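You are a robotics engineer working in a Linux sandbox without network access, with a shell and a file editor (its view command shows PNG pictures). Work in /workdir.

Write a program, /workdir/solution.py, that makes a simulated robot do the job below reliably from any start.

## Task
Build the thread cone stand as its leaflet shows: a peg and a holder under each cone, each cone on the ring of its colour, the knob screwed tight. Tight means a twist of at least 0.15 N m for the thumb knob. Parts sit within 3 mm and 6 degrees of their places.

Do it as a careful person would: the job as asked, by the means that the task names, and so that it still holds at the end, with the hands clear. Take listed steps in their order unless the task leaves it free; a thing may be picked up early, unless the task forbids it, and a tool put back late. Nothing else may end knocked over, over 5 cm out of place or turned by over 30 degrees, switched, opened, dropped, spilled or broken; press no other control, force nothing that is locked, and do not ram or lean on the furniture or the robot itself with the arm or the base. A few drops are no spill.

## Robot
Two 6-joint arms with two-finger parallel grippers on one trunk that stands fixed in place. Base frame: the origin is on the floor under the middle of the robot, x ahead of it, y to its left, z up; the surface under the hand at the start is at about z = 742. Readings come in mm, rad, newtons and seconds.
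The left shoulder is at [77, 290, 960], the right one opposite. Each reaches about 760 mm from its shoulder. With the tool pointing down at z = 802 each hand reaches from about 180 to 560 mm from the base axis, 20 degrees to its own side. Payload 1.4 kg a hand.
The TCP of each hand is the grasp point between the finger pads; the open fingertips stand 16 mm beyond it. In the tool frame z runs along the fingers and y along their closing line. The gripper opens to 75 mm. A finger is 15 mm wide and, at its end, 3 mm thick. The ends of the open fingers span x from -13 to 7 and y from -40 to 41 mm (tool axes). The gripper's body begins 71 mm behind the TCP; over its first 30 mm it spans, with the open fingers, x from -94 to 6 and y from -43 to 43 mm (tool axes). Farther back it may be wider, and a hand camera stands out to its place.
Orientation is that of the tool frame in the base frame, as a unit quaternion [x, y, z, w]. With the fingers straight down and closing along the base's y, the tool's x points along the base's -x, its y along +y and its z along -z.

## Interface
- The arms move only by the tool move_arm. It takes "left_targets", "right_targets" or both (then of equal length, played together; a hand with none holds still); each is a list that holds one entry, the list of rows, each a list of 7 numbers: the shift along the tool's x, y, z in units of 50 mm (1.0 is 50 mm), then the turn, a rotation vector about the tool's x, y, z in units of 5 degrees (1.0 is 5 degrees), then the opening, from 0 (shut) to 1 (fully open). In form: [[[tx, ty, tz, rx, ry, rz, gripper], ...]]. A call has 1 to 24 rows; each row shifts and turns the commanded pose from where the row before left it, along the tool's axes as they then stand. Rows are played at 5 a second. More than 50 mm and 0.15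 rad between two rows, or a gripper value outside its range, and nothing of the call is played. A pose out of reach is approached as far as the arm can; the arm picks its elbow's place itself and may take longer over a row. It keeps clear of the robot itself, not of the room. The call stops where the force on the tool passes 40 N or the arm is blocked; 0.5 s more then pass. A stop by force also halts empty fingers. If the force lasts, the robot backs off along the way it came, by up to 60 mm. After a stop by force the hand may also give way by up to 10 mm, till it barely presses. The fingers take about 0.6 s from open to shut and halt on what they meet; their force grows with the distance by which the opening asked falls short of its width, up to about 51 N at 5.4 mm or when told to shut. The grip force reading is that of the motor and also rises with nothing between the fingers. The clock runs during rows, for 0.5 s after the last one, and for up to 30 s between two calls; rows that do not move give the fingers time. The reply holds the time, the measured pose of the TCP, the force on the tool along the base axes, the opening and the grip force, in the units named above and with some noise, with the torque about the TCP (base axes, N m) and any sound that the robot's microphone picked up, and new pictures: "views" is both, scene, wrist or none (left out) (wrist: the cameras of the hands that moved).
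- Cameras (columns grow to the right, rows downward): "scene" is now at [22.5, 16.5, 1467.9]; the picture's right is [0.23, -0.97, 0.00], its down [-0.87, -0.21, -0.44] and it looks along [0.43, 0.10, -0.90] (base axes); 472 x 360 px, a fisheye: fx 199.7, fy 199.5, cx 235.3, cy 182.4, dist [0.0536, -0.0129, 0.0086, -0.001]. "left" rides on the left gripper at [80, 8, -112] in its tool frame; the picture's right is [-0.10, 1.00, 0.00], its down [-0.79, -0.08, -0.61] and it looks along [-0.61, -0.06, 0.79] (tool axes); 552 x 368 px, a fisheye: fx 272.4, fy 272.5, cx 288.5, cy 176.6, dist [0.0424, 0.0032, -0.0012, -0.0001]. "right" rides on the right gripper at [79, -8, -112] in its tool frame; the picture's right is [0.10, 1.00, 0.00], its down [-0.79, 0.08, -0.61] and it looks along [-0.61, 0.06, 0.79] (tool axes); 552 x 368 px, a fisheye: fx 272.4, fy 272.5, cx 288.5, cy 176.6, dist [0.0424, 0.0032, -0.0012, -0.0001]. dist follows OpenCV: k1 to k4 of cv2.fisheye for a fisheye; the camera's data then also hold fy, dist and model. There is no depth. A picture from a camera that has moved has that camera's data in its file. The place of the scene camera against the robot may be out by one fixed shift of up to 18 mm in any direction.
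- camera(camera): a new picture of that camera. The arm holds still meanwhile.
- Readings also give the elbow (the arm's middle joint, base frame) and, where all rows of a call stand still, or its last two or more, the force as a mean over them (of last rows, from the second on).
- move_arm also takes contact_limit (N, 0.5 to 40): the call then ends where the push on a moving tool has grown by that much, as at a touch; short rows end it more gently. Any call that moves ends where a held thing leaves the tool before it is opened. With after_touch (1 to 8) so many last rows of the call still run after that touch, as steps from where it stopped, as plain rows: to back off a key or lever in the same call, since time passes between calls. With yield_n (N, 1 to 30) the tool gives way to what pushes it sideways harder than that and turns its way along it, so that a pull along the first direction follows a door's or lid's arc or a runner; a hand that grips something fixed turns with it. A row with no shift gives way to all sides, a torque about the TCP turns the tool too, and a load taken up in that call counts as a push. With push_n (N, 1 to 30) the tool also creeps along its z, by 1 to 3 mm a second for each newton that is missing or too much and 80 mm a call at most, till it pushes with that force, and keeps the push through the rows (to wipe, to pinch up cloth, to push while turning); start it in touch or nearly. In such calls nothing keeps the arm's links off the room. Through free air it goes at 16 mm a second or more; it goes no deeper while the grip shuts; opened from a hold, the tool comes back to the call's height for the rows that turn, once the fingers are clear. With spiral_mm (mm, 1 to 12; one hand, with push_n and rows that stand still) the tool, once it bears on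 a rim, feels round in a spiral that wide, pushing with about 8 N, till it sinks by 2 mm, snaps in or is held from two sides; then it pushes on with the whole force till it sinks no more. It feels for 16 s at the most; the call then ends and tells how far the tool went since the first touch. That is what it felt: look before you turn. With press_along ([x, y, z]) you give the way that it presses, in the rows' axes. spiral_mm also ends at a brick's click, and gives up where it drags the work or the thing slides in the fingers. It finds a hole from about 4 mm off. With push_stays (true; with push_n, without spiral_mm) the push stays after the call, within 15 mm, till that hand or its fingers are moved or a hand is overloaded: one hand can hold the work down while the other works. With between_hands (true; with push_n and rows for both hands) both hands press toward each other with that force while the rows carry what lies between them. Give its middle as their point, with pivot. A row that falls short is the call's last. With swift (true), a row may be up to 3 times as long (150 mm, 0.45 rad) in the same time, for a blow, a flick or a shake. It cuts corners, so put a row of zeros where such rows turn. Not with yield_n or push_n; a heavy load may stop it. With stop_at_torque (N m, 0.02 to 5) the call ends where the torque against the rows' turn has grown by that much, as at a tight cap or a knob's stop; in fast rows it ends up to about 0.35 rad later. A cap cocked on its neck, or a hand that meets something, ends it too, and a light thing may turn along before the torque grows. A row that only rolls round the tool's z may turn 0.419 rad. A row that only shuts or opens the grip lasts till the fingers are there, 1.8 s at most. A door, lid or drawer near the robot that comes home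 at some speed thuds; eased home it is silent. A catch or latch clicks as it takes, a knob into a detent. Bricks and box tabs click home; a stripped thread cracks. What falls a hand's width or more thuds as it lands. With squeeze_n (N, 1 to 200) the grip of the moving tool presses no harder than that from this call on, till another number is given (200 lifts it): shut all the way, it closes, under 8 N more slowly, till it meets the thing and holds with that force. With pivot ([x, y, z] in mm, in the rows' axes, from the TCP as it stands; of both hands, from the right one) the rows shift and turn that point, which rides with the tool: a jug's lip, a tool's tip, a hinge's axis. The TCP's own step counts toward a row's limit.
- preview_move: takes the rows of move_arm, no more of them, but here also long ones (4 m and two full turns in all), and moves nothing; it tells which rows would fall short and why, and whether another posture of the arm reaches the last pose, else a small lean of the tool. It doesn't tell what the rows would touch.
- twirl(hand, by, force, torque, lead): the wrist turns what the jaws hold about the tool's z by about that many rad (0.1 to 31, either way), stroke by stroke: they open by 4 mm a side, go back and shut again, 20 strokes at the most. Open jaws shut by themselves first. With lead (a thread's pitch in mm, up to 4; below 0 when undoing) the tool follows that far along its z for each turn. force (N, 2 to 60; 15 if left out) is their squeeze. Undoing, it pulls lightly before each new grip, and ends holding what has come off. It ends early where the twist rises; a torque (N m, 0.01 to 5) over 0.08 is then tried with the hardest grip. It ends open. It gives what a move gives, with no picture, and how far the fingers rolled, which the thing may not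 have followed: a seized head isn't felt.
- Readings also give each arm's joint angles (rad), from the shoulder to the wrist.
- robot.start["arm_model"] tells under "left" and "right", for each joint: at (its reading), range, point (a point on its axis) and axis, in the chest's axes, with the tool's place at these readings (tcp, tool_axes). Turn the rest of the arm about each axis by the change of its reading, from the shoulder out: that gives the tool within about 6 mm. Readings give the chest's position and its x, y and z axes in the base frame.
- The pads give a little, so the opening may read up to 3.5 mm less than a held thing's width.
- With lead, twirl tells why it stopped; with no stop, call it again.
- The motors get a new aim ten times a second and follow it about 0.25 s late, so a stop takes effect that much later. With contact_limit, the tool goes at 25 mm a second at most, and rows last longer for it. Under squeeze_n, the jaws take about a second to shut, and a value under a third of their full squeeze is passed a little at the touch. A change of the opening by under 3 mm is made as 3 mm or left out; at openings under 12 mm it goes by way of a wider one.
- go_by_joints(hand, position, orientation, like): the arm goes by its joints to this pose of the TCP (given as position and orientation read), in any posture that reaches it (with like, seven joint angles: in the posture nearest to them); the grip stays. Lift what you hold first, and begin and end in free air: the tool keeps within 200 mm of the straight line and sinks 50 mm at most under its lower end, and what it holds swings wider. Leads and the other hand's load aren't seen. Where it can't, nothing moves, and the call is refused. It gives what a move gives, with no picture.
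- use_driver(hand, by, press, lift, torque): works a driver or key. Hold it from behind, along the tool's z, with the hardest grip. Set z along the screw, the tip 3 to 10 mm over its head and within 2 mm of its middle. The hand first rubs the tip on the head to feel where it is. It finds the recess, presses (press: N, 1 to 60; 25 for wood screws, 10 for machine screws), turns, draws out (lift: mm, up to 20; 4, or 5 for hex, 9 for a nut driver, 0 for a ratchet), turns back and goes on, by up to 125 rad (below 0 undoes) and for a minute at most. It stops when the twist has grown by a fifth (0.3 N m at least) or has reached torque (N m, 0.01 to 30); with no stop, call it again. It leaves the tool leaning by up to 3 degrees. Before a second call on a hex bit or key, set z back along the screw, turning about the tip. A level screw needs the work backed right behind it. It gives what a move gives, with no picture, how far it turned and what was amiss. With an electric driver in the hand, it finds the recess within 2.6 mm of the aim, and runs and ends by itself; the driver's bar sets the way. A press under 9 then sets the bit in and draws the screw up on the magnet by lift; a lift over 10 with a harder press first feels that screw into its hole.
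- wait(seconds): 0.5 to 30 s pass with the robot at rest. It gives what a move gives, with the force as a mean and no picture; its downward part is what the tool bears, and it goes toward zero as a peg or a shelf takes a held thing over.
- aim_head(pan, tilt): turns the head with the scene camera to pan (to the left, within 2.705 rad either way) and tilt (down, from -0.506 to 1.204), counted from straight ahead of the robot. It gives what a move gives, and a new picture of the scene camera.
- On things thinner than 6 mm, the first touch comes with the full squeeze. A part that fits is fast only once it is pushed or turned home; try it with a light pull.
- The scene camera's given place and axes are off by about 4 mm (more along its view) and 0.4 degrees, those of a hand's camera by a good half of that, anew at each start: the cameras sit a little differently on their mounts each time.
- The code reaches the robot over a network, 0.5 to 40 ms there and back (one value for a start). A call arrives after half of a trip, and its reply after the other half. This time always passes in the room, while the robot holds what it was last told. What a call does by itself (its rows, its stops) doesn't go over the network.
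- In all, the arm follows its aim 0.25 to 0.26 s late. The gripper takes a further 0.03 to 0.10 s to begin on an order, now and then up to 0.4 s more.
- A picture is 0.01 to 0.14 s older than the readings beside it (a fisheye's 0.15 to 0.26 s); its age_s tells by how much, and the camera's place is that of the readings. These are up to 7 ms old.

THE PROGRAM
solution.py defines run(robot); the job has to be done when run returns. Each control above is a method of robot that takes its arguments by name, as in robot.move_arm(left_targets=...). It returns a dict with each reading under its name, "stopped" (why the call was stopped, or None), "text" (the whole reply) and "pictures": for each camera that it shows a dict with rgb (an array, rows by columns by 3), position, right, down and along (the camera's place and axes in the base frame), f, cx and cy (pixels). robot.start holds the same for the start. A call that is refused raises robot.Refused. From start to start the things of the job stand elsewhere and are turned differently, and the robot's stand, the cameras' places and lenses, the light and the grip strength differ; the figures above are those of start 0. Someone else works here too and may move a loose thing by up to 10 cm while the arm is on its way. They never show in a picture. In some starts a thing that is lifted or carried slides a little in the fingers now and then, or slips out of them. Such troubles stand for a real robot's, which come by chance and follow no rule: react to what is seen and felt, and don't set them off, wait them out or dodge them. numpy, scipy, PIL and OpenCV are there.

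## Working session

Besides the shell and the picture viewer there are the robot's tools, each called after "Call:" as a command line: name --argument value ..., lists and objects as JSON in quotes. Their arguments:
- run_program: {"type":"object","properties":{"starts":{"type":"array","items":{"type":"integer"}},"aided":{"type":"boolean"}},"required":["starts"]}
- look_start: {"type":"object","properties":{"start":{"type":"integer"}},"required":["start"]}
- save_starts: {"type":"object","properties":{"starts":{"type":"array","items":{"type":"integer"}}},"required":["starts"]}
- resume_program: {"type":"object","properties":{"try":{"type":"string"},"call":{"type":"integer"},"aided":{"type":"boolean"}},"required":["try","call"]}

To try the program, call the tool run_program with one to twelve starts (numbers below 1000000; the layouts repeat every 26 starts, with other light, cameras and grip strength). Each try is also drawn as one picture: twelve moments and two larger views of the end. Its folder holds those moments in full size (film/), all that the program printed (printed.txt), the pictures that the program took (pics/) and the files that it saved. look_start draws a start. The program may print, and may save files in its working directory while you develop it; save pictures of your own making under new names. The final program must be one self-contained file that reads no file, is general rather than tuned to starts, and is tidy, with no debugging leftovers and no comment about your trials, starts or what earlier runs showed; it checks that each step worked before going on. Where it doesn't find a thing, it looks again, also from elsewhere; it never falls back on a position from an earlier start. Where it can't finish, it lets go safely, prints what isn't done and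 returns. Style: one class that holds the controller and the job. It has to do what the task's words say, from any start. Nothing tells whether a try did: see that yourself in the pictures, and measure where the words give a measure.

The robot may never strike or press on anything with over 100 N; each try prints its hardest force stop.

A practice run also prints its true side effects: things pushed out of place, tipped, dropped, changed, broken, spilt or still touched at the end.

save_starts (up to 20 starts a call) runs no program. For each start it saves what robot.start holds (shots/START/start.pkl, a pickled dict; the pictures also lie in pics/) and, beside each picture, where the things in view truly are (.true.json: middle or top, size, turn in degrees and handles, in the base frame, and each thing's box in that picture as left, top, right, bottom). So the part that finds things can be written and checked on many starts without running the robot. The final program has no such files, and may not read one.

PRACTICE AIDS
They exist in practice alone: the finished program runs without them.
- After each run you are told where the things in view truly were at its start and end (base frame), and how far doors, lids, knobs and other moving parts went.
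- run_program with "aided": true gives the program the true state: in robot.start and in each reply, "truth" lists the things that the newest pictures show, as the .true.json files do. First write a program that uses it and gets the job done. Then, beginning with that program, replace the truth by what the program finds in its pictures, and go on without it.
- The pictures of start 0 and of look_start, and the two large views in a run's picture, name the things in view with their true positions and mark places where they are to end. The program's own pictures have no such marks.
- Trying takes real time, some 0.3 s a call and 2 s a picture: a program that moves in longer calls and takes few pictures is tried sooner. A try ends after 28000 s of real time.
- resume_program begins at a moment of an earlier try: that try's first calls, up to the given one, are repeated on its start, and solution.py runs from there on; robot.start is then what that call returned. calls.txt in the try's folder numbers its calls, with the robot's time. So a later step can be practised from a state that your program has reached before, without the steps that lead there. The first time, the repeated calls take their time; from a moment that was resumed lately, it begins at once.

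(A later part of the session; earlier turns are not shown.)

```bash
cd /workdir; ls; ls src dev; wc -l src/*; cat dev/final.sh dev/b.sh dev/m0.py
```

```text
dev
pics
runs
shots
solution.py
src
start0
v
dev:
L.py
V.py
acc.py
aided.py
b.sh
c.sh
cal.pkl
calfit.py
calib_53.pkl
calib_60.pkl
chk.py
crops.py
data_27.pkl
data_29.pkl
data_33.pkl
data_35.pkl
data_38.pkl
data_40.pkl
data_48.pkl
dry.py
ed.py
fake.py
final.sh
h1.py
h2.py
h3.py
h4.py
h5.py
h6.py
h7.py
k1.py
k10.py
k11.py
k12.py
k13.py
k14.py
k15.py
k16.py
k17.py
k18.py
k19.py
k2.py
k20.py
k3.py
k4.py
k5.py
k6.py
k7.py
k8.py
k9.py
kin.py
lay.py
leaflets.pkl
m0.py
m1.py
m2.py
m3.py
m4.py
m5.py
m6.py
m7.py
m8.py
mk.sh
mkdata.py
mont.py
mv.py
n.sh
o.py
p1.py
p2.py
p3.py
p4.py
p5.py
p6.py
p7.py
p8.py
p9.py
pl.sh
plan.py
plan_test.py
s.sh
sag.py
shape.py
src_026
src_030
src_033
st.py
sv.py
t.py
t2.py
tags.py
tilts.py
vis.py
x1.py
x10.py
x11.py
x2.py
x3.py
x4.py
x5.py
x6.py
x7.py
x8.py
x9.py
xlib.py
ylib.py

src:
a_geom.py
b_parts.py
c_vision.py
d_motion.py
e_see.py
f_job.py
  163 src/a_geom.py
  212 src/b_parts.py
  337 src/c_vision.py
  305 src/d_motion.py
  274 src/e_see.py
  432 src/f_job.py
 1723 total
cd /workdir
( cat src/[a-f]_*.py | grep -v '#dbg$'; printf '\n\ndef run(robot):\n    ConeStandJob(robot).run()\n' ) > solution.py
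python dev/chk.py solution.py
cd /workdir; cat src/[a-f]_*.py dev/aided.py $1 > solution.py; python dev/chk.py solution.py
def main(job): job.run()
```

```bash
cd /workdir; cat src/a_geom.py src/b_parts.py
```

```text
"""Build the thread cone stand in its leaflet's order: pegs, mast, holders, cones, cross, knob.

Lengths are in mm, angles in rad, forces in N. A pose is a 4 x 4 matrix in the robot's base frame; a part's own
frame has its origin in the middle of its foot and z along its axis.
"""
from types import SimpleNamespace as Record

import cv2
import numpy as np
from scipy.ndimage import uniform_filter1d
from scipy.optimize import least_squares, linear_sum_assignment
from scipy.sparse.csgraph import dijkstra
from scipy.spatial import ConvexHull
from scipy.spatial.transform import Rotation

X, Y, Z = np.eye(3)


# ---------------------------------------------------------------------------------------------------- geometry

def unit(v):
    return v / np.maximum(np.linalg.norm(v, axis=-1, keepdims=True), 1e-9)


def shift(v):
    """Poses that move by v."""
    v = np.asarray(v, float)
    pose = np.tile(np.eye(4), v.shape[:-1] + (1, 1))
    pose[..., :3, 3] = v
    return pose


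def turn(axis, angle=1.0):
    """Poses that turn by the rotation vectors angle * axis."""
    v = np.asarray(angle, float)[..., None] * axis
    pose = shift(0 * v)
    pose[..., :3, :3] = Rotation.from_rotvec(v.reshape(-1, 3)).as_matrix().reshape(v.shape + (3,))
    return pose


def inverse(pose):
    return np.linalg.inv(pose)


def origin(pose):
    return pose[..., :3, 3]


def carry(pose, points):
    """Points given in a pose's frame, seen from outside it."""
    return np.asarray(points, float) @ np.swapaxes(pose[..., :3, :3], -1, -2) + (
        origin(pose)[..., None, :] if pose.ndim > 2 else origin(pose))


def rotation_vector(pose):
    return Rotation.from_matrix(pose[..., :3, :3].reshape(-1, 3, 3)).as_rotvec().reshape(pose.shape[:-2] + (3,))


def about(point, motion):
    """A motion whose turning takes place about the point."""
    return shift(point) @ motion @ shift(-np.asarray(point))


def heading(pose):
    return np.arctan2(pose[1, 0], pose[0, 0])


# ---------------------------------------------------------------------------------------------------- the robot

JOINT_LOW = np.array([-2.583, -1.535, 0.55, -1.535, 0.035, -2.059])
JOINT_HIGH = np.array([3.019, 2.059, 3.054, 1.535, 3.106, 2.059])
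STIFFNESS = np.array([80, 80, 80, 10, 10, 10]) * 1e3  # of the joints, N mm per rad
FLEX = 0.06  # how much more a joint gives under a load than its motor shows
UPPER_ARM, FOREARM, FOREARM_BEND, WRIST_LINK = 264.0, 252.25, 0.2402, 74.0
HAND_OFFSET = np.array([44.0, 0.0, 166.3])
POINTING_DOWN = np.array([0.0, 0.3, 1.5, 1.34, 1.57, 0.0])
PARKED = np.array([-1.3, -0.3, 1.7, 1.3, 1.57, 0.0])
LOOKOUTS = np.array([[-0.25, 0.2, 1.25, 1.33, 1.7, -1.7], [0.35, 0.27, 1.37, 1.35, 1.95, -1.75], [0.2, 0.15, 1.4, 1.35, 1.35, -0.05],
                     [0.55, 0.05, 1.57, 1.33, 1.2, 1.0], [0.7, 0.23, 1.37, 1.3, 1.15, 0.9]])
FULL_GAP = 75.0


def chain(arm, q):
    """The tool's pose, and the middles of shoulder, elbow, wrist and swivel, at the joint angles q."""
    side, q = arm.side, np.asarray(q, float)
    yaw, pitch = side * q[..., 0], q[..., 1] + q[..., 2] + q[..., 3]
    outward = np.stack([np.cos(yaw), np.sin(yaw), 0 * yaw], -1)
    points = [20 * outward]
    for length, angle in ((UPPER_ARM, q[..., 1]), (FOREARM, q[..., 1] + q[..., 2] - FOREARM_BEND),
                          (WRIST_LINK, pitch)):
        points.append(points[-1] + length * (outward * np.sin(angle)[..., None] + Z * np.cos(angle)[..., None]))
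    axes = turn(Z, yaw) @ turn(Y, pitch) @ turn(X, side * (q[..., 4] - np.pi / 2)) @ turn(Z, side * q[..., 5])
    return arm.root @ shift(points[-1]) @ axes @ shift(HAND_OFFSET), [carry(arm.root, point) for point in points]


def tool_at(arm, q):
    return chain(arm, q)[0]


def joints_for(arm, tool):
    """The joint angles that put the tool at these poses; the elbow comes out straight where they are too far."""
    side, tool = arm.side, inverse(arm.root) @ tool
    swivel = origin(tool @ shift(-HAND_OFFSET))
    yaw = np.arctan2(swivel[..., 1], swivel[..., 0])
    axes = turn(Z, -yaw) @ tool
    pitch = np.arctan2(axes[..., 0, 2], axes[..., 2, 2]) % (2 * np.pi)
    out = np.hypot(swivel[..., 0], swivel[..., 1]) - 20 - WRIST_LINK * np.sin(pitch)
    up = swivel[..., 2] - WRIST_LINK * np.cos(pitch)
    bend = np.arccos(np.clip((out ** 2 + up ** 2 - UPPER_ARM ** 2 - FOREARM ** 2) / (2 * UPPER_ARM * FOREARM), -1, 1))
    lift = np.arctan2(out, up) - np.arctan2(FOREARM * np.sin(bend), UPPER_ARM + FOREARM * np.cos(bend))
    return np.stack([side * yaw, lift, bend + FOREARM_BEND, pitch - lift - bend - FOREARM_BEND,
                     np.pi / 2 + side * np.arcsin(np.clip(-axes[..., 1, 2], -1, 1)),
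                     side * np.arctan2(axes[..., 1, 0], axes[..., 1, 1])], -1)


def misread(arm, q):
    """How far the joints lie from their readings: by their offsets, and by a small step that shifts the tool."""
    step = (joints_for(arm, shift(0.01 * arm.drift) @ tool_at(arm, q)) - q) / 0.01
    return arm.offsets + step / np.maximum(np.abs(step).max(-1, keepdims=True) / 0.13, 1)


def joint_room(arm, q):
    """How far the nearest joint, or its reading, is from the end of its range."""
    both = np.array([q, q - misread(arm, q)])
    return np.minimum(both - JOINT_LOW, JOINT_HIGH - both).min((0, -1))


def joint_give(arm, q, point, force, torque=(0, 0, 0)):
    """How far the soft joints' aims must lie beyond q for the tool to exert a force at a point, and a torque."""
    motions = tool_at(arm, q + 1e-5 * np.eye(6)) @ inverse(tool_at(arm, q))
    moves = carry(motions, [point])[:, 0] - point
    return (moves @ force + rotation_vector(motions) @ torque) / 1e-5 / STIFFNESS


def sag(arm, q):
    """How far the joints bend under the hand's weight, unseen by their motors."""
    return joint_give(arm, q, carry(tool_at(arm, q), [-30, 0, -100]), -Z) * [0, 1.6, 0.6, 0.7, 1.1, 1.1]


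def hand_balls(gap):
    """Balls (x, y, z, radius) that fill the hand, in the tool's frame. The fingertips come first."""
    balls = []
    for z, radius, xs in ((13, 3, (-3, 4)), (4, 4.5, (-11, -4, 3)), (-8, 6, (-21, -10, 1)), (-21, 8, (-31, -16, -1)),
                          (-36, 10.5, (-48, -26, -4)), (-52, 13, (-83, -57, -31, -6))):
        balls += [(x, side * (gap / 2 + radius), z, radius) for x in xs for side in (-1, 1)]
    balls += [(x, y, -78, 16) for x in (-80, -56, -32, -8) for y in (-28, 0, 28)]
    balls += [(-44, 0, z, 32) for z in (-105, -135, -165)]
    balls += [(x, 0, -122, 9) for x in (-4, 14, 32, 50, 66)] + [(87, 0, -121, 24)]
    return np.array(balls, float)


FINGERTIP_BALLS = 10


def arm_balls(arm, q, in_hand):
    """Middles and radii of balls that fill hand and arm at the joint angles q; those of the hand come first."""
    tool, (shoulder, elbow, wrist, swivel) = chain(arm, q)
    motor = unit(np.cross(swivel - wrist, np.cross(Z, shoulder - origin(arm.root))))
    links = [(swivel + 60 * motor, 36), (swivel, 36), (wrist, 42)]
    links += [(wrist + share * (elbow - wrist), 48) for share in (0.25, 0.5, 0.75, 1)]
    links += [(elbow + share * (shoulder - elbow), 50) for share in (0.3, 0.6, 1)]
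    middles = np.concatenate([carry(tool, in_hand[:, :3]), np.stack([middle for middle, _ in links], -2)], -2)
    return middles, np.r_[in_hand[:, 3], [radius for _, radius in links]]


# ---------------------------------------------------------------------------------------------------- the things

def solid(tint, frame, half, corners, slope=None):
    """A convex piece of a thing: its faces and edges for the cameras, its half sizes for keeping clear."""
    corners = carry(frame, corners)
    hull = ConvexHull(corners)
    edges = np.array([[*np.delete(hull.simplices[a], k), a, b] for a, others in enumerate(hull.neighbors)
                      for k, b in enumerate(others) if a < b and hull.equations[a, :3] @ hull.equations[b, :3] < 0.9999])
    return Record(tint=tint, frame=frame, half=np.array(half), slope=slope, corners=corners, ends=corners[edges[:, :2]],
                  sides=hull.equations[edges[:, 2:]], faces=np.unique(hull.equations.round(5), axis=0), flat=False)


def drum(tint, *profile, at=(0, 0), facets=32):
    """A round piece; its profile is given as (height, radius) from the foot up."""
    heights, radii = np.transpose(profile)
    middle, ring = (heights[0] + heights[-1]) / 2, turn(Z, np.arange(facets) * 2 * np.pi / facets)[:, :3, 0]
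    corners = np.vstack([radius * ring + (height - middle) * Z for height, radius in profile])
    slope = (np.diff(radii) / np.diff(heights))[np.diff(heights).argmax()]
    radius = (radii - slope * (heights - middle)).max()
    return solid(tint, shift([*at, middle]), [radius, radius, heights[-1] - middle], corners, slope)


def slab(tint, low, high, length, width=None, angle=0.0, at=(0, 0), lean=0.0):
    half = np.array([length, width or length, high - low]) / 2
    corners = np.array([(x, y, z) for x in (-1, 1) for y in (-1, 1) for z in (-1, 1)]) * half
    return solid(tint, shift([*at, low + half[2]]) @ turn(Z, angle) @ turn(Y, lean), half, corners)


def disc(tint, height, radius):
    """A round face or the mouth of a hole, which shows only from above."""
    piece = drum(tint, (height - 10, radius), (height, radius))
    rim = (piece.sides[..., 2] > 0.9).any(1)
    piece.ends, piece.sides, piece.flat = piece.ends[rim], piece.sides[rim], True
    piece.sides[piece.sides[..., 2] < 0.9] *= [100, 100, 0, 1e6]
    return piece


def edge_marks(pieces, end_weight):
    """Short steps along all edges of a shape: middle, step, the two faces that meet there, weight, piece's number."""
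    spacing = np.ptp(pieces[0].corners, axis=0).max() ** 0.5 / 2.5
    marks, top = [], max([piece.corners[:, 2].max() for piece in pieces if piece.tint], default=0)
    for number, piece in enumerate(pieces):
        for (a, b), sides in zip(piece.ends, piece.sides):
            count = int(np.linalg.norm(b - a) / spacing) + 1 if piece.tint else 0
            weight = end_weight if np.isclose((a[2] + b[2]) / 2, [0, top]).any() else 1
            marks += [(a + (k + 0.5) * (b - a) / count, (b - a) / count, sides, weight, number) for k in range(count)]
    return [np.array(values) for values in zip(*marks)]


def distance(piece, points):
    """How far points, given in a piece's own frame, lie outside it."""
    beyond = np.abs(points) - piece.half
    if piece.slope is not None:
        radius = piece.half[0] + piece.slope * np.clip(points[..., 2], -piece.half[2], piece.half[2])
        beyond = np.stack([np.hypot(points[..., 0], points[..., 1]) - radius, beyond[..., 2]], -1)
    return np.linalg.norm(np.maximum(beyond, 0), axis=-1) + np.minimum(beyond.max(-1), 0)


RINGS = {"blue": (-52, 52), "green": (52, 52), "red": (-52, -52), "yellow": (52, -52)}
RING_RADIUS, BASE_TOP = 33.62, 26.0
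RACK_SLOTS, RACK_FLOOR = (-100, -50, 0, 50, 100), 6.0
PEG_FOOT, MAST_FOOT, MAST_SHOULDER, TENON_TOP, MAST_LENGTH = 8.0, 8.0, 185.0, 202.0, 212.0

SHAPES = {
    "base": [slab("wood", 0, BASE_TOP, 200)],
    "rack": [slab("brown", 0, 26, 255, 70)],
    "leaflet": [slab("white", -17, 282, 4, 420, at=(-25, 0), lean=0.49)],
    "peg": [drum("dowel", (0, 5), (95, 5))],
    "mast": [slab("wood", 0, MAST_SHOULDER, 18), slab("wood", MAST_SHOULDER, TENON_TOP, 12),
             drum(None, (TENON_TOP, 3), (MAST_LENGTH, 3))],
    "holder": [drum("white", (0, 21.6), (8, 21.7), (28, 18.8)), disc("white", 28, 18.5), disc("shadow", 28, 5.6)],
    "cone": [drum("thread", (7.8, 28.0), (11, 28.9), (94, 20.3), (103.5, 18)), drum("white", (103.5, 12.2), (114, 10.6))],
    "cross": [slab("black", 0, 18, 27.8)]
             + [slab("black", 0, 6, 47, 8, np.arctan2(y, x), at=(0.59 * x, 0.59 * y)) for x, y in RINGS.values()]
             + [drum("white", (0, 7.3), (8, 7.3), at=at, facets=16) for at in RINGS.values()],
    "knob": [drum("black", (3.5, 14.6), (17, 14.6), (19, 10)), drum(None, (0, 8), (3.5, 8))],
    "clutter": [slab(None, 0, 110, 2000)],
    "trunk": [slab(None, 810, 850, 250, 880, at=(38, 0)), drum(None, (860, 40), (1520, 40), at=(-35, 0))],
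}
# A rod's short ends weigh more than its sides, since they alone tell how it lies lengthwise.
EDGE_MARKS = {kind: edge_marks(pieces, {"peg": 4, "mast": 6}.get(kind, 1)) for kind, pieces in SHAPES.items()}
SHOULDER = drum(None, (-100, 72), (45, 72))


def hand_pieces(gap):
    """The fingers and the gripper's body as its own camera sees them, in the tool's frame."""
    levels = [(16, (-4, 6), 2), (-22, (-38, 7), 14), (-58, (-95, 7), 30)]
    fingers = [np.array([(x, side * (gap / 2 + y), z) for z, xs, thick in levels for x in xs for y in (0, thick)], float)
               for side in (-1, 1)]
    return [solid(None, np.eye(4), 0, corners) for corners in fingers] + [slab(None, -140, -60, 100, 80, at=(-44, 0))]


def column(radius, low, high, count):
    return [(0, 0, z, radius) for z in np.linspace(low, high, count)]


# For each kind of part:
#   height, width  its length, and its width where it is gripped
#   sides          how many ways round it can be gripped and set down (a round part counts as many)
#   rests          the angles, in degrees from upright, at which it can lie on a table
#   grip           the height on its axis that is gripped, and how far beyond the TCP the fingers touch it
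#   squeeze        the grip force
#   onto           the fitted part that it is aimed at, where that can stand a little off its place
#   foot           its foot's height in the finished stand
#   entry          how far above that place it meets what it goes into or onto
#   clear          how far above that place it is free of all that
#   lean, drag     the lean with which its rim is hooked in, and the way it is then drawn along the lean
#   wobble         how far what takes it can be drawn along with it
#   sink           how far it sinks below its entry at the least, once it is in
#   push           the force that sends it home
#   balls          balls that fill it, for keeping it clear while it is carried
KINDS = {
    "peg": Record(height=95, width=10, sides=24, rests=[90], grip=(73, 0), squeeze=200,
                  onto=None, foot=PEG_FOOT, entry=18, clear=18, lean=0.22, drag=5.5, wobble=0, sink=8, push=30,
                  balls=column(6, 6, 89, 9)),
    "mast": Record(height=212, width=18, sides=4, rests=[90], grip=(160, 0), squeeze=200,
                   onto=None, foot=MAST_FOOT, entry=18, clear=18, lean=0.12, drag=5.0, wobble=0, sink=8, push=15,
                   balls=column(13, 12, 200, 12)),
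    "holder": Record(height=28, width=42, sides=24, rests=[0, 97, 180], grip=(16.5, 6), squeeze=200,
                     onto="peg", foot=BASE_TOP, entry=77, clear=77, lean=0.22, drag=-3.0, wobble=4, sink=8, push=10,
                     balls=column(24, 16, 16, 1)),
    "cone": Record(height=114, width=43, sides=24, rests=[0, 96], grip=(85, 0), squeeze=20,
                   onto=None, foot=BASE_TOP, entry=28, clear=77, lean=0.0, drag=0.0, wobble=4, sink=8, push=10,
                   balls=column(33, 22, 22, 1) + column(28, 50, 90, 3)),
    "cross": Record(height=18, width=28, sides=4, rests=[0, 180], grip=(16, 8), squeeze=200,
                    onto="mast", foot=MAST_FOOT + MAST_SHOULDER, entry=17, clear=27, lean=0.12, drag=-0.5, wobble=6, sink=8, push=10,
                    balls=column(16, 12, 12, 1) + [(x * k, y * k, 9, 9) for x, y in RINGS.values() for k in (0.4, 0.6, 0.8, 1)]),
    "knob": Record(height=19, width=30, sides=24, rests=[0, 90, 180], grip=(13, 8), squeeze=200,
                   onto="cross", foot=MAST_FOOT + MAST_SHOULDER + 18, entry=9, clear=9, lean=0.22, drag=-1.5, wobble=6, sink=1.3, push=5,
                   balls=column(16, 12, 12, 1)),
}
STIFF, TIGHT = 0.11, 0.33  # readings of the twist, in N m: the knob has come down; it is tight for all the joints' friction
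LIGHT_GRIP = 10  # with this the fingers slip round the knob when it has come down
MAST_PLAY = 0.04  # tightening the knob turns the mast this far in its socket
MOST_MISHAPS, MOST_RELAYS = 10, 6
TILTS = np.radians([-20, -10, 0, 10, 20, 30, 35, 40, 45, 50, 60, 65])  # of the tool against the axis of a part to be fitted
ANY_TILTS = np.r_[TILTS, np.radians([75, 90, 105, 120, 135, 150, -50, -70, -90, -110, -132])]
STEEP = 0.65  # a tool that tilts by more than this can't push hard
DRAGS = [0.8, 1.2, 1.6, 2.0, 2.2, 2.2, 2.2, 2.2]
NEAR_MISSES = [(0, 0), (-2, 0), (0, 1.5), (0, -1.5), (3, 0), (-5, 0), (0, 3), (0, -3)]  # along the drag, and across it
MOST_LAG = 16  # an aim that has to lie this far under its target is pressing on something
ROOMY, TRAVEL_ROOM, LEAST_ROOM = 30.0, 22.0, 5.0


def on_table(points, margin=0):
    """Whether the points lie over the part of the table that the arms can work on."""
    return (np.abs(points[..., 0] - 460) < 340 + margin) & (np.abs(points[..., 1]) < 640 + margin)


def open_gap(kind):
    return min(KINDS[kind].width + 24, FULL_GAP)


def hover_height(kind):
    """How far the hand rises from its grip till the fingertips are well over the part's top."""
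    spec = KINDS[kind]
    return spec.height - spec.grip[0] - spec.grip[1] + 40


def grip_poses(kind, tilts):
    """The tool's poses in a part's frame, for each tilt against the part's axis and each way round."""
    spec = KINDS[kind]
    rounds = turn(Z, np.arange(spec.sides) * 2 * np.pi / spec.sides)
    return rounds @ (shift(spec.grip[0] * Z) @ turn(Y, np.pi - tilts) @ shift(-spec.grip[1] * Z))[:, None]


def stroke(possible):
    """The first and the number of the longest run of possible ways round, going clockwise."""
    runs = [np.argmin(np.r_[np.roll(possible[::-1], first + 1), False]) for first in range(len(possible))]
    return np.argmax(runs), max(runs)


def new_thing(kind, pose=None, colour=None):
    """The pose is None while a thing is missing. A part that is started has a seat, and stands proud of it till home."""
    return Record(kind=kind, colour=colour, pieces=SHAPES[kind], marks=EDGE_MARKS[kind], pose=pose,
                  seat=None, proud=0.0, home=False, tries=0, relays=0)


def corners(thing):
    return np.vstack([piece.corners for piece in thing.pieces] + [0 * Z])


def middle(thing):
    return carry(thing.pose, (corners(thing).min(0) + corners(thing).max(0)) / 2)


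def lowest(thing, pose):
    return carry(pose, corners(thing))[:, 2].min()


def leeway(thing):
    """How far off a first guess of a thing's place may be."""
    return np.ptp(thing.pieces[0].corners, axis=0).max() ** 0.5


def room_at(points, things):
    """How far the points lie outside the nearest of the things."""
    return np.min([distance(piece, carry(inverse(thing.pose @ piece.frame), points))
                   for thing in things for piece in thing.pieces], 0)


def resting_poses(thing, fallen):
    """The ways in which a thing can rest on a floor, with its middle over the origin."""
    for tip in KINDS[thing.kind].rests if fallen else [0]:
        points = carry(turn(Y, np.radians(tip)), corners(thing))
        yield shift(-np.r_[(points.min(0) + points.max(0))[:2] / 2, points[:, 2].min()]) @ turn(Y, np.radians(tip))


def name(part):
    return f"{part.colour} cone" if part.colour else part.kind
```

```bash
cd /workdir; cat src/c_vision.py
```

```text
# ---------------------------------------------------------------------------------------------------- seeing

# How each ring differs from the wood round it, in log(red / green) and log(green / blue).
RING_HUES = {"blue": (-0.74, -1.0), "green": (-0.85, 0.15), "red": (0.85, -0.39), "yellow": (-0.14, 0.83)}


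def camera_pose(picture):
    axes = Rotation.from_matrix(np.array([picture["right"], picture["down"], picture["along"]], float).T)
    return shift(picture["position"]) @ turn(axes.as_rotvec())


def new_view(picture, pose, hands=()):
    """A picture with its lens and pose; tone holds log(red / green), log(green / blue) and log brightness."""
    rgb = cv2.GaussianBlur(picture["rgb"].astype(np.float32), (0, 0), 0.6)
    mix = np.array([[1, -1, 0], [0, 1, -1], [1 / 3, 1 / 3, 1 / 3]], np.float32).T
    view = Record(pose=pose, colours=rgb @ mix, tone=np.log(rgb + 8) @ mix, layers={}, hands=list(hands),
                  focal=np.array([picture["f"], picture["fy"]]), centre=np.array([picture["cx"], picture["cy"]]),
                  lens=np.r_[picture["dist"][::-1], 1])
    view.rgb = picture["rgb"]  #dbg
    view.cells = rays(view, np.mgrid[0.5:rgb.shape[1]:2, 0.5:rgb.shape[0]:2].T)
    return view


def project(view, points, pose=None):
    local = carry(inverse(view.pose if pose is None else pose), points)
    off = np.hypot(local[..., 0], local[..., 1]) + 1e-9
    angle = np.minimum(np.arctan2(off, local[..., 2]), 1.5)
    return view.centre + view.focal * local[..., :2] * (angle * np.polyval(view.lens, angle ** 2) / off)[..., None]


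def rays(view, pixels):
    flat = (np.asarray(pixels, float) - view.centre) / view.focal
    angle = bent = np.linalg.norm(flat, axis=-1) + 1e-9
    for _ in range(6):
        angle = bent / np.polyval(view.lens, angle ** 2)
    local = np.concatenate([flat * (np.sin(angle) / bent)[..., None], np.cos(angle)[..., None]], -1)
    return local @ view.pose[:3, :3].T


def sample(image, pixels):
    flat = np.asarray(pixels, np.float32).reshape(-1, 2)
    padded = np.vstack([flat, np.zeros((1024 - len(flat) % 1024, 2), np.float32)]).reshape(-1, 1024, 2)
    values = cv2.remap(image, padded, None, cv2.INTER_LINEAR, borderMode=cv2.BORDER_REPLICATE)
    return values.reshape((-1,) + image.shape[2:])[:len(flat)].reshape(np.shape(pixels)[:-1] + image.shape[2:])


def at_cells(cells, pixels):
    index = np.clip((pixels + 0.5) // 2, 0, np.array(cells.shape[1::-1]) - 1).astype(int)
    return cells[index[..., 1], index[..., 0]]


def in_picture(view, pixels, margin=3):
    half = np.array(view.tone.shape[1::-1]) / 2 - 0.5
    off = np.abs(pixels - half) + margin
    return np.all(off < half, -1) & (np.linalg.norm(off / view.focal, axis=-1) < 1.09)


def ring_marks(count=48):
    """Points along the middle of the base's rings, the outward direction there, and what to weigh the tone by."""
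    outward = turn(Z, np.arange(count) * 2 * np.pi / count)[:, :3, 0]
    points = np.vstack([np.r_[at, BASE_TOP] + RING_RADIUS * outward for at in RINGS.values()])
    hues = np.repeat([(*RING_HUES[colour], 0) for colour in RINGS], count, 0)
    return points, np.tile(outward, (len(RINGS), 1)), hues / (hues ** 2).sum(1, keepdims=True)


def ring_scores(view, cameras):
    """How well the rings show, for each of many camera poses in the base's frame."""
    points, outward, hues = (marks[::3] for marks in ring_marks())
    pixels = project(view, np.vstack([points, points - 6.5 * outward, points + 6.5 * outward]), cameras)
    pixels = pixels.reshape(len(cameras), 3, -1, 2)
    strength = (sample(view.tone, pixels) * hues).sum(-1)
    return (np.clip(strength[:, 0] - strength[:, 1:].max(1), 0, 0.7) * in_picture(view, pixels[:, 0])).mean(1)


def turned_to_rings(view, pose):
    """Of the four poses that give the base the same outline, the one that puts each ring's colour in its place."""
    poses, (points, _, hues) = pose @ turn(Z, np.arange(4) * np.pi / 2), ring_marks()
    return poses[(sample(view.tone, project(view, points, inverse(poses) @ view.pose)) * hues).sum((1, 2)).argmax()]


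def solve(misfit, start, **options):
    """The unknowns, near the start, with the least misfit."""
    return start + least_squares(lambda step: misfit(start + step), 0 * start, **options).x


def fit_rings(view, camera, expected, spreads):
    """Refine a camera's pose in the base's frame from the rings. Returns it with the share of the rings seen.

    It is taken to differ from the expected pose by a nudge of about spreads.
    """
    points, outward, hues = ring_marks()
    for reach in (7, 3, 2):
        steps = np.arange(-reach - 7, reach + 7.01, 0.25)
        pixels = project(view, points[:, None] + steps[:, None] * outward[:, None], camera[None])
        strength = (sample(view.tone, pixels) * hues[:, None]).sum(-1)
        smooth = uniform_filter1d(strength, 17, axis=1)
        ridge = smooth[:, 24:-24] - np.maximum(smooth[:, :-48], smooth[:, 48:])
        window = ridge.argmax(1)[:, None] + np.arange(49)
        profile = np.take_along_axis(strength, window, 1)
        before, after = profile[:, :5].mean(1), profile[:, -5:].mean(1)
        seen = (ridge.max(1) > 0.4) & in_picture(view, pixels).all(1) & (np.abs(before - after) < 0.3)
        if seen.sum() < 12:
            return camera, 0.0
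        profile = profile - np.linspace(before, after, 49).T
        weight = np.clip(profile / np.maximum(profile.max(1, keepdims=True), 1e-3) - 0.25, 1e-6, 0.5)
        found = project(view, points + np.average(steps[window], 1, weight)[:, None] * outward, camera)[seen]
        along = unit(project(view, points + np.cross(Z, outward), camera) - project(view, points, camera))[seen]
        across = along[:, ::-1] * [-1, 1]

        def misfit(x):
            return np.r_[0.5 * x, ((project(view, points[seen], nudge(x * spreads) @ expected) - found) * across).sum(1)]

        so_far = camera @ inverse(expected)
        x = solve(misfit, np.r_[origin(so_far), np.degrees(rotation_vector(so_far))] / spreads, loss="cauchy", f_scale=0.5)
        camera = nudge(x * spreads) @ expected
    return camera, (np.abs(misfit(x)[6:]) < 0.7).sum() / len(points)


def nudge(x):
    """A small motion: three shifts in mm, then three turns in degrees."""
    return shift(x[..., :3]) @ turn(np.radians(x[..., 3:]))


def grid(*axes):
    return np.stack(np.meshgrid(*axes, indexing="ij"), -1).reshape(-1, len(axes))


def depths(eye, sights, things):
    """How far off each line of sight meets one of the things; endless where it meets none."""
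    result = np.full(sights.shape[:-1], np.inf)
    for thing in things:
        start, ways = carry(inverse(thing.pose), eye), sights @ thing.pose[:3, :3]
        for piece in thing.pieces:
            away = piece.corners.mean(0) - start
            beside = away @ away - ((piece.corners - start - away) ** 2).sum(1).max()
            near = ways @ away >= (np.sqrt(beside) if beside > 0 else -np.inf)
            toward = piece.faces[:, :3] @ ways[near].T + 1e-9
            meets = -(piece.faces @ np.r_[start, 1])[:, None] / toward
            enter, leave = np.where(toward < 0, meets, 0).max(0), np.where(toward > 0, meets, np.inf).min(0)
            result[near] = np.minimum(result[near], np.where(enter < leave, enter, np.inf))
    return result


def depth_map(view, things):
    """For each cell of 2 x 2 pixels, how far off the nearest of the things, or the camera's own hand, is."""
    things = things + view.hands
    keys = [(thing.kind, thing.pose.tobytes()) for thing in things]
    view.layers.update({key: depths(origin(view.pose), view.cells, [thing])
                        for key, thing in zip(keys, things) if key not in view.layers})
    return np.min([view.layers[key] for key in keys], 0)


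def on_level(view, height):
    """Where each cell's line of sight comes down to a height."""
    return origin(view.pose) + view.cells * (height - view.pose[2, 3]) / np.minimum(view.cells[..., 2:], -1e-3)


# What things look like against the table's top: the middle of their tone, and its spread.
TINTS = {
    "table": ((0, 0, -0.1), (0.035, 0.035, 0.25)),
    "white": ((0.15, -0.05, 0.4), (0.06, 0.07, 0.33)),
    "black": ((0.11, -0.09, -0.9), (0.07, 0.08, 0.36)),
    "shadow": ((0.17, -0.02, -0.6), (0.1, 0.12, 0.5)),
    "wood": ((0.37, 0.25, 0.0), (0.07, 0.1, 0.4)),
    "dowel": ((0.45, 0.35, -0.2), (0.1, 0.15, 0.4)),
    "brown": ((0.32, 0.07, -0.55), (0.07, 0.08, 0.35)),
    "blue": ((-0.19, -0.56, -0.45), (0.12, 0.15, 0.4)),
    "green": ((-0.36, 0.29, -0.5), (0.12, 0.12, 0.4)),
    "red": ((0.98, -0.06, -0.55), (0.22, 0.18, 0.4)),
    "yellow": ((0.31, 0.89, -0.15), (0.11, 0.2, 0.4)),
}
HAND_SHADE = (-15, 0, -20)  # round this point in the tool's frame, things look much darker
SURE, FOUND, GONE = 0.8, 0.45, 0.3  # shares of a thing's outline that are borne out


def likeness(tones, tints):
    """From 0 to 1: whether these tones are of their tints, rather than of the table or of anything else."""
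    own, table = (np.exp(-0.5 * (((tones - tint[..., 0, :]) / tint[..., 1, :]) ** 2).sum(-1))
                  for tint in (np.asarray(tints), np.array(TINTS["table"])))
    return own / (own + table + 0.02)


def tints_of(thing):
    return [thing.colour if piece.tint == "thread" else piece.tint for piece in thing.pieces]


def blob_shares(cells):
    """For each cell that is set, a weight that gives all blobs of some size the same in sum."""
    _, labels, stats, _ = cv2.connectedComponentsWithStats(cells.astype(np.uint8))
    inward = np.minimum(cv2.distanceTransform(cells.astype(np.uint8), cv2.DIST_L2, 3)[cells], 4) ** 2
    return inward / np.bincount(labels[cells], inward)[labels[cells]] * np.minimum(stats[labels[cells], 4] / 30, 1) ** 2


def outline(view, thing, poses):
    """Points of the outline that a thing has in a view, for each of many poses."""
    points, steps, sides, weights, pieces = thing.marks
    eye = origin(view.pose)
    facing = np.moveaxis(sides @ (inverse(poses) @ np.r_[eye, 1]).T, -1, 0) > 0
    which, mark = np.nonzero(facing[..., 0] != facing[..., 1])
    points = np.einsum("nij,nj->ni", poses[which, :3, :3], points[mark]) + origin(poses)[which]
    steps, bulges = (np.einsum("nij,nj->ni", poses[which, :3, :3], v[mark]) for v in (steps, sides[..., :3].sum(1)))
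    outward = np.cross(steps, unit(points - eye))
    away = np.linalg.norm(points - eye, axis=1)
    tints = np.array([TINTS[tint or "table"] for tint in tints_of(thing)])[pieces[mark]]
    for hand in view.hands:
        shade = np.exp(-(np.linalg.norm(points - carry(hand.pose, HAND_SHADE), axis=1) / 45) ** 4)
        tints[:, 1] *= 1 + shade[:, None] * [1.5, 1.5, 3]
    return Record(which=which, points=points, away=away, pixel=away / view.focal[0], piece=pieces[mark],
                  length=np.linalg.norm(outward, axis=1), outward=unit(outward * (outward * bulges).sum(1)[:, None]),
                  tints=tints, weight=weights[mark], depth=np.array([piece.half.min() for piece in thing.pieces])[pieces[mark]])


def match(views, hidden, thing, poses, reach=0):
    """For each pose: the share of the outline that is shown, the share of that which is borne out to within reach
    (score), and the evidence that all of it gives for this pose against the others.

    hidden holds each view's depth map of all the other things. Near views count for more than far ones.
    """
    sums = []
    for view, others in zip(views, hidden):
        line = outline(view, thing, poses)
        wide = np.maximum(reach, 1.5 * line.pixel)
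        inner = project(view, line.points - np.minimum(wide, line.depth)[:, None] * line.outward)
        outer = project(view, line.points + wide[:, None] * line.outward)
        shown = in_picture(view, outer)
        shown &= np.minimum(at_cells(others, inner), at_cells(others, outer)) > line.away - 4 - 2 * wide
        inside, outside = sample(view.tone, inner), sample(view.tone, outer)
        borne_out = likeness(inside, line.tints) * np.minimum((((inside - outside) / [0.13, 0.13, 0.35]) ** 2).sum(1), 1)
        weight = line.weight * line.length / line.pixel / line.pixel.mean()
        sums.append([np.bincount(line.which, share * weight, len(poses)) for share in (1, shown, shown * borne_out)])
    whole, in_sight, borne_out = np.swapaxes(sums, 0, 1)
    return Record(score=borne_out.sum(0) / (0.9 * in_sight.sum(0) + 0.1 * whole.max(0)), shown=(in_sight / whole).max(0),
                  evidence=(borne_out - GONE * in_sight).sum(0) / (in_sight.sum(0) + 0.1 * whole.max(0)).mean())


def likely_poses(views, hidden, thing, rest, spots, spin, random):
    """The few places, at or near the spots and turned by up to spin, at which a thing at rest suits the views best."""
    tried = np.c_[spots, random.uniform(-spin, spin, len(spots))]
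    for spread in (1.2, 0.7, 0):
        poses = shift(tried[:, :3]) @ turn(Z, tried[:, 3]) @ rest
        scores, best = match(views, hidden, thing, poses, 0.7 * leeway(thing)).score, []
        while len(best) < (20 if spread else 4) and scores.max() > 0.15:
            best.append(scores.argmax())
            scores[np.linalg.norm((tried - tried[best[-1]]) * [1, 1, 0, 50 * spread], axis=1) < 3 * leeway(thing)] = 0
        if not best or not spread:
            return poses[best]
        steps = random.normal(size=(15, len(best), 4)) * spread * [leeway(thing), leeway(thing), 0, 0.2]
        tried = np.vstack([tried[best], *(tried[best] + steps)])


def find_edges(view, thing, pose, others, reach):
    """Outline points with an edge within reach (pixels), the planes through eye and edge, and their weights."""
    line, eye = outline(view, thing, pose[None]), origin(view.pose)
    steps = np.arange(-reach - 2, reach + 2.01, 0.25)
    pixels = project(view, line.points[:, None] + np.outer(line.pixel, steps)[..., None] * line.outward[:, None], view.pose[None])
    beside = [unit(line.points + k * line.pixel[:, None] * line.outward - eye) for k in (1, 3, -2)]
    shown = np.array([piece.flat for piece in thing.pieces])[line.piece]
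    shown |= np.isinf(depths(eye, beside[0], [Record(pose=pose, pieces=thing.pieces)]))
    shown &= in_picture(view, pixels).all(1)
    shown &= depths(eye, np.array(beside), others).min(0) > line.away - 2 - 6 * line.pixel
    colours = sample(view.colours, pixels)
    slope = np.linalg.norm(colours[:, 10:-6] - colours[:, 6:-10], axis=-1)
    alike = likeness(sample(view.tone, pixels), line.tints[:, None])
    merit = np.sqrt(slope) * (0.1 + alike[:, :-16]) * (1.5 - alike[:, 16:]) * (1 - 0.3 * (steps[8:-8] / reach) ** 2)
    peaks = (slope >= np.roll(slope, 1, 1)) & (slope >= np.roll(slope, -1, 1))
    peaks[:, [0, -1]] = False
    best = (merit * peaks).argmax(1)
    top = slope[np.arange(len(best)), best]
    weight = np.maximum(slope - 0.7 * top[:, None], 1e-9) * (np.abs(np.arange(slope.shape[1]) - best[:, None]) <= 5)
    offset = np.average(np.broadcast_to(steps[8:-8], slope.shape), 1, weight) * line.pixel
    keep = shown & (best > 0)
    sights = unit(line.points + offset[:, None] * line.outward - eye)
    normals = unit(line.outward - sights * (line.outward * sights).sum(1)[:, None])
    trust = np.sqrt(line.weight * np.minimum(line.length / line.pixel, 6) / 6) * np.minimum(top / 6, 1)
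    return carry(inverse(pose), line.points[keep]), (normals / line.pixel[:, None])[keep], trust[keep]


def nudged(thing, frame, x):
    """A thing's pose after nudges that are given in a frame."""
    return frame @ nudge(x) @ inverse(frame) @ thing.pose


def seek(views, hidden, thing, frame, spreads):
    """The nudge, about spreads wide, with which a thing's outline suits the views best."""
    random, tried, scale = np.random.default_rng(0), np.zeros((1, 6)), 1.0
    while True:
        reach, count = 0.7 * scale * spreads[:3].max(), 120 if scale < 1 else 400
        tried = np.vstack([tried, random.choice(tried, count) + random.normal(size=(count, 6)) * scale * spreads])
        scores = match(views, hidden, thing, nudged(thing, frame, tried), reach).evidence
        scores -= 0.004 * ((tried / (spreads + 1e-9)) ** 2).sum(1)
        tried, scale = tried[np.argsort(-scores)[:12]], 0.65 * scale
        if reach < 1:
            return tried[0]


def locate(views, thing, others, frame, spreads):
    """As seek, then fitted to the pictures' edges: the pose, with what match says of it."""
    hidden, spreads = [depth_map(view, others) for view in views], np.asarray(spreads, float)

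    def posed(y):
        return nudged(thing, frame, y[:6] * spreads)

    def misfit(y):
        """The last of the unknowns is how much all edges seem to lie outward."""
        gaps = np.concatenate([trust * (((carry(posed(y), points) - origin(view.pose)) * normals).sum(1) + 0.3 * y[6])
                               for view, (points, normals, trust) in zip(views, edges)])
        return np.r_[y, np.sign(gaps) * np.sqrt(np.log1p((gaps / 0.6) ** 2))]

    y = np.r_[seek(views, hidden, thing, frame, spreads) / (spreads + 1e-9), 0]
    for reach in (4, 2.5, 2):
        edges = [find_edges(view, thing, posed(y), others + view.hands, reach) for view in views]
        y = solve(misfit, y, max_nfev=10)
    found = match(views, hidden, thing, posed(y)[None], 2.0)
    return Record(pose=posed(y), score=found.score[0], shown=found.shown[0])


def fit_arm(arm, readings, cameras, target):
    """What an arm's readings are off by, from where its camera was at these joint readings, looking at a target."""
    spreads = np.array([0.5, 0.5, 0.5, 3, 1.5, 2.5, 15, 15, 15, 0.3, 1, 0.7, 2.5, 2.5, 3, 0.25, 0.25, 0.25, 3, 3, 3])
    targets, bent = carry(inverse(cameras), [target]), np.array([q + sag(arm, q) for q in readings])

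    def model(x):
        x = x * spreads
        offsets = np.radians(x[:6])
        undone = origin(tool_at(arm, POINTING_DOWN) - tool_at(arm, POINTING_DOWN + offsets))
        return Record(side=arm.side, offsets=offsets, drift=undone + x[18:], root=arm.given.root @ nudge(x[6:12]),
                      mount=arm.given.mount @ nudge(x[12:18]))

    def misfit(x):
        tried = model(x)
        errors = inverse(cameras) @ tool_at(tried, bent + misread(tried, readings)) @ tried.mount
        return np.r_[x, (carry(errors, targets) - targets).ravel() / 0.55, np.degrees(rotation_vector(errors)).ravel() / 0.12]

    x = solve(misfit, 0 * spreads, loss="soft_l1", f_scale=2)
    return model(x), np.sqrt(np.mean(misfit(x)[len(spreads):] ** 2))
```

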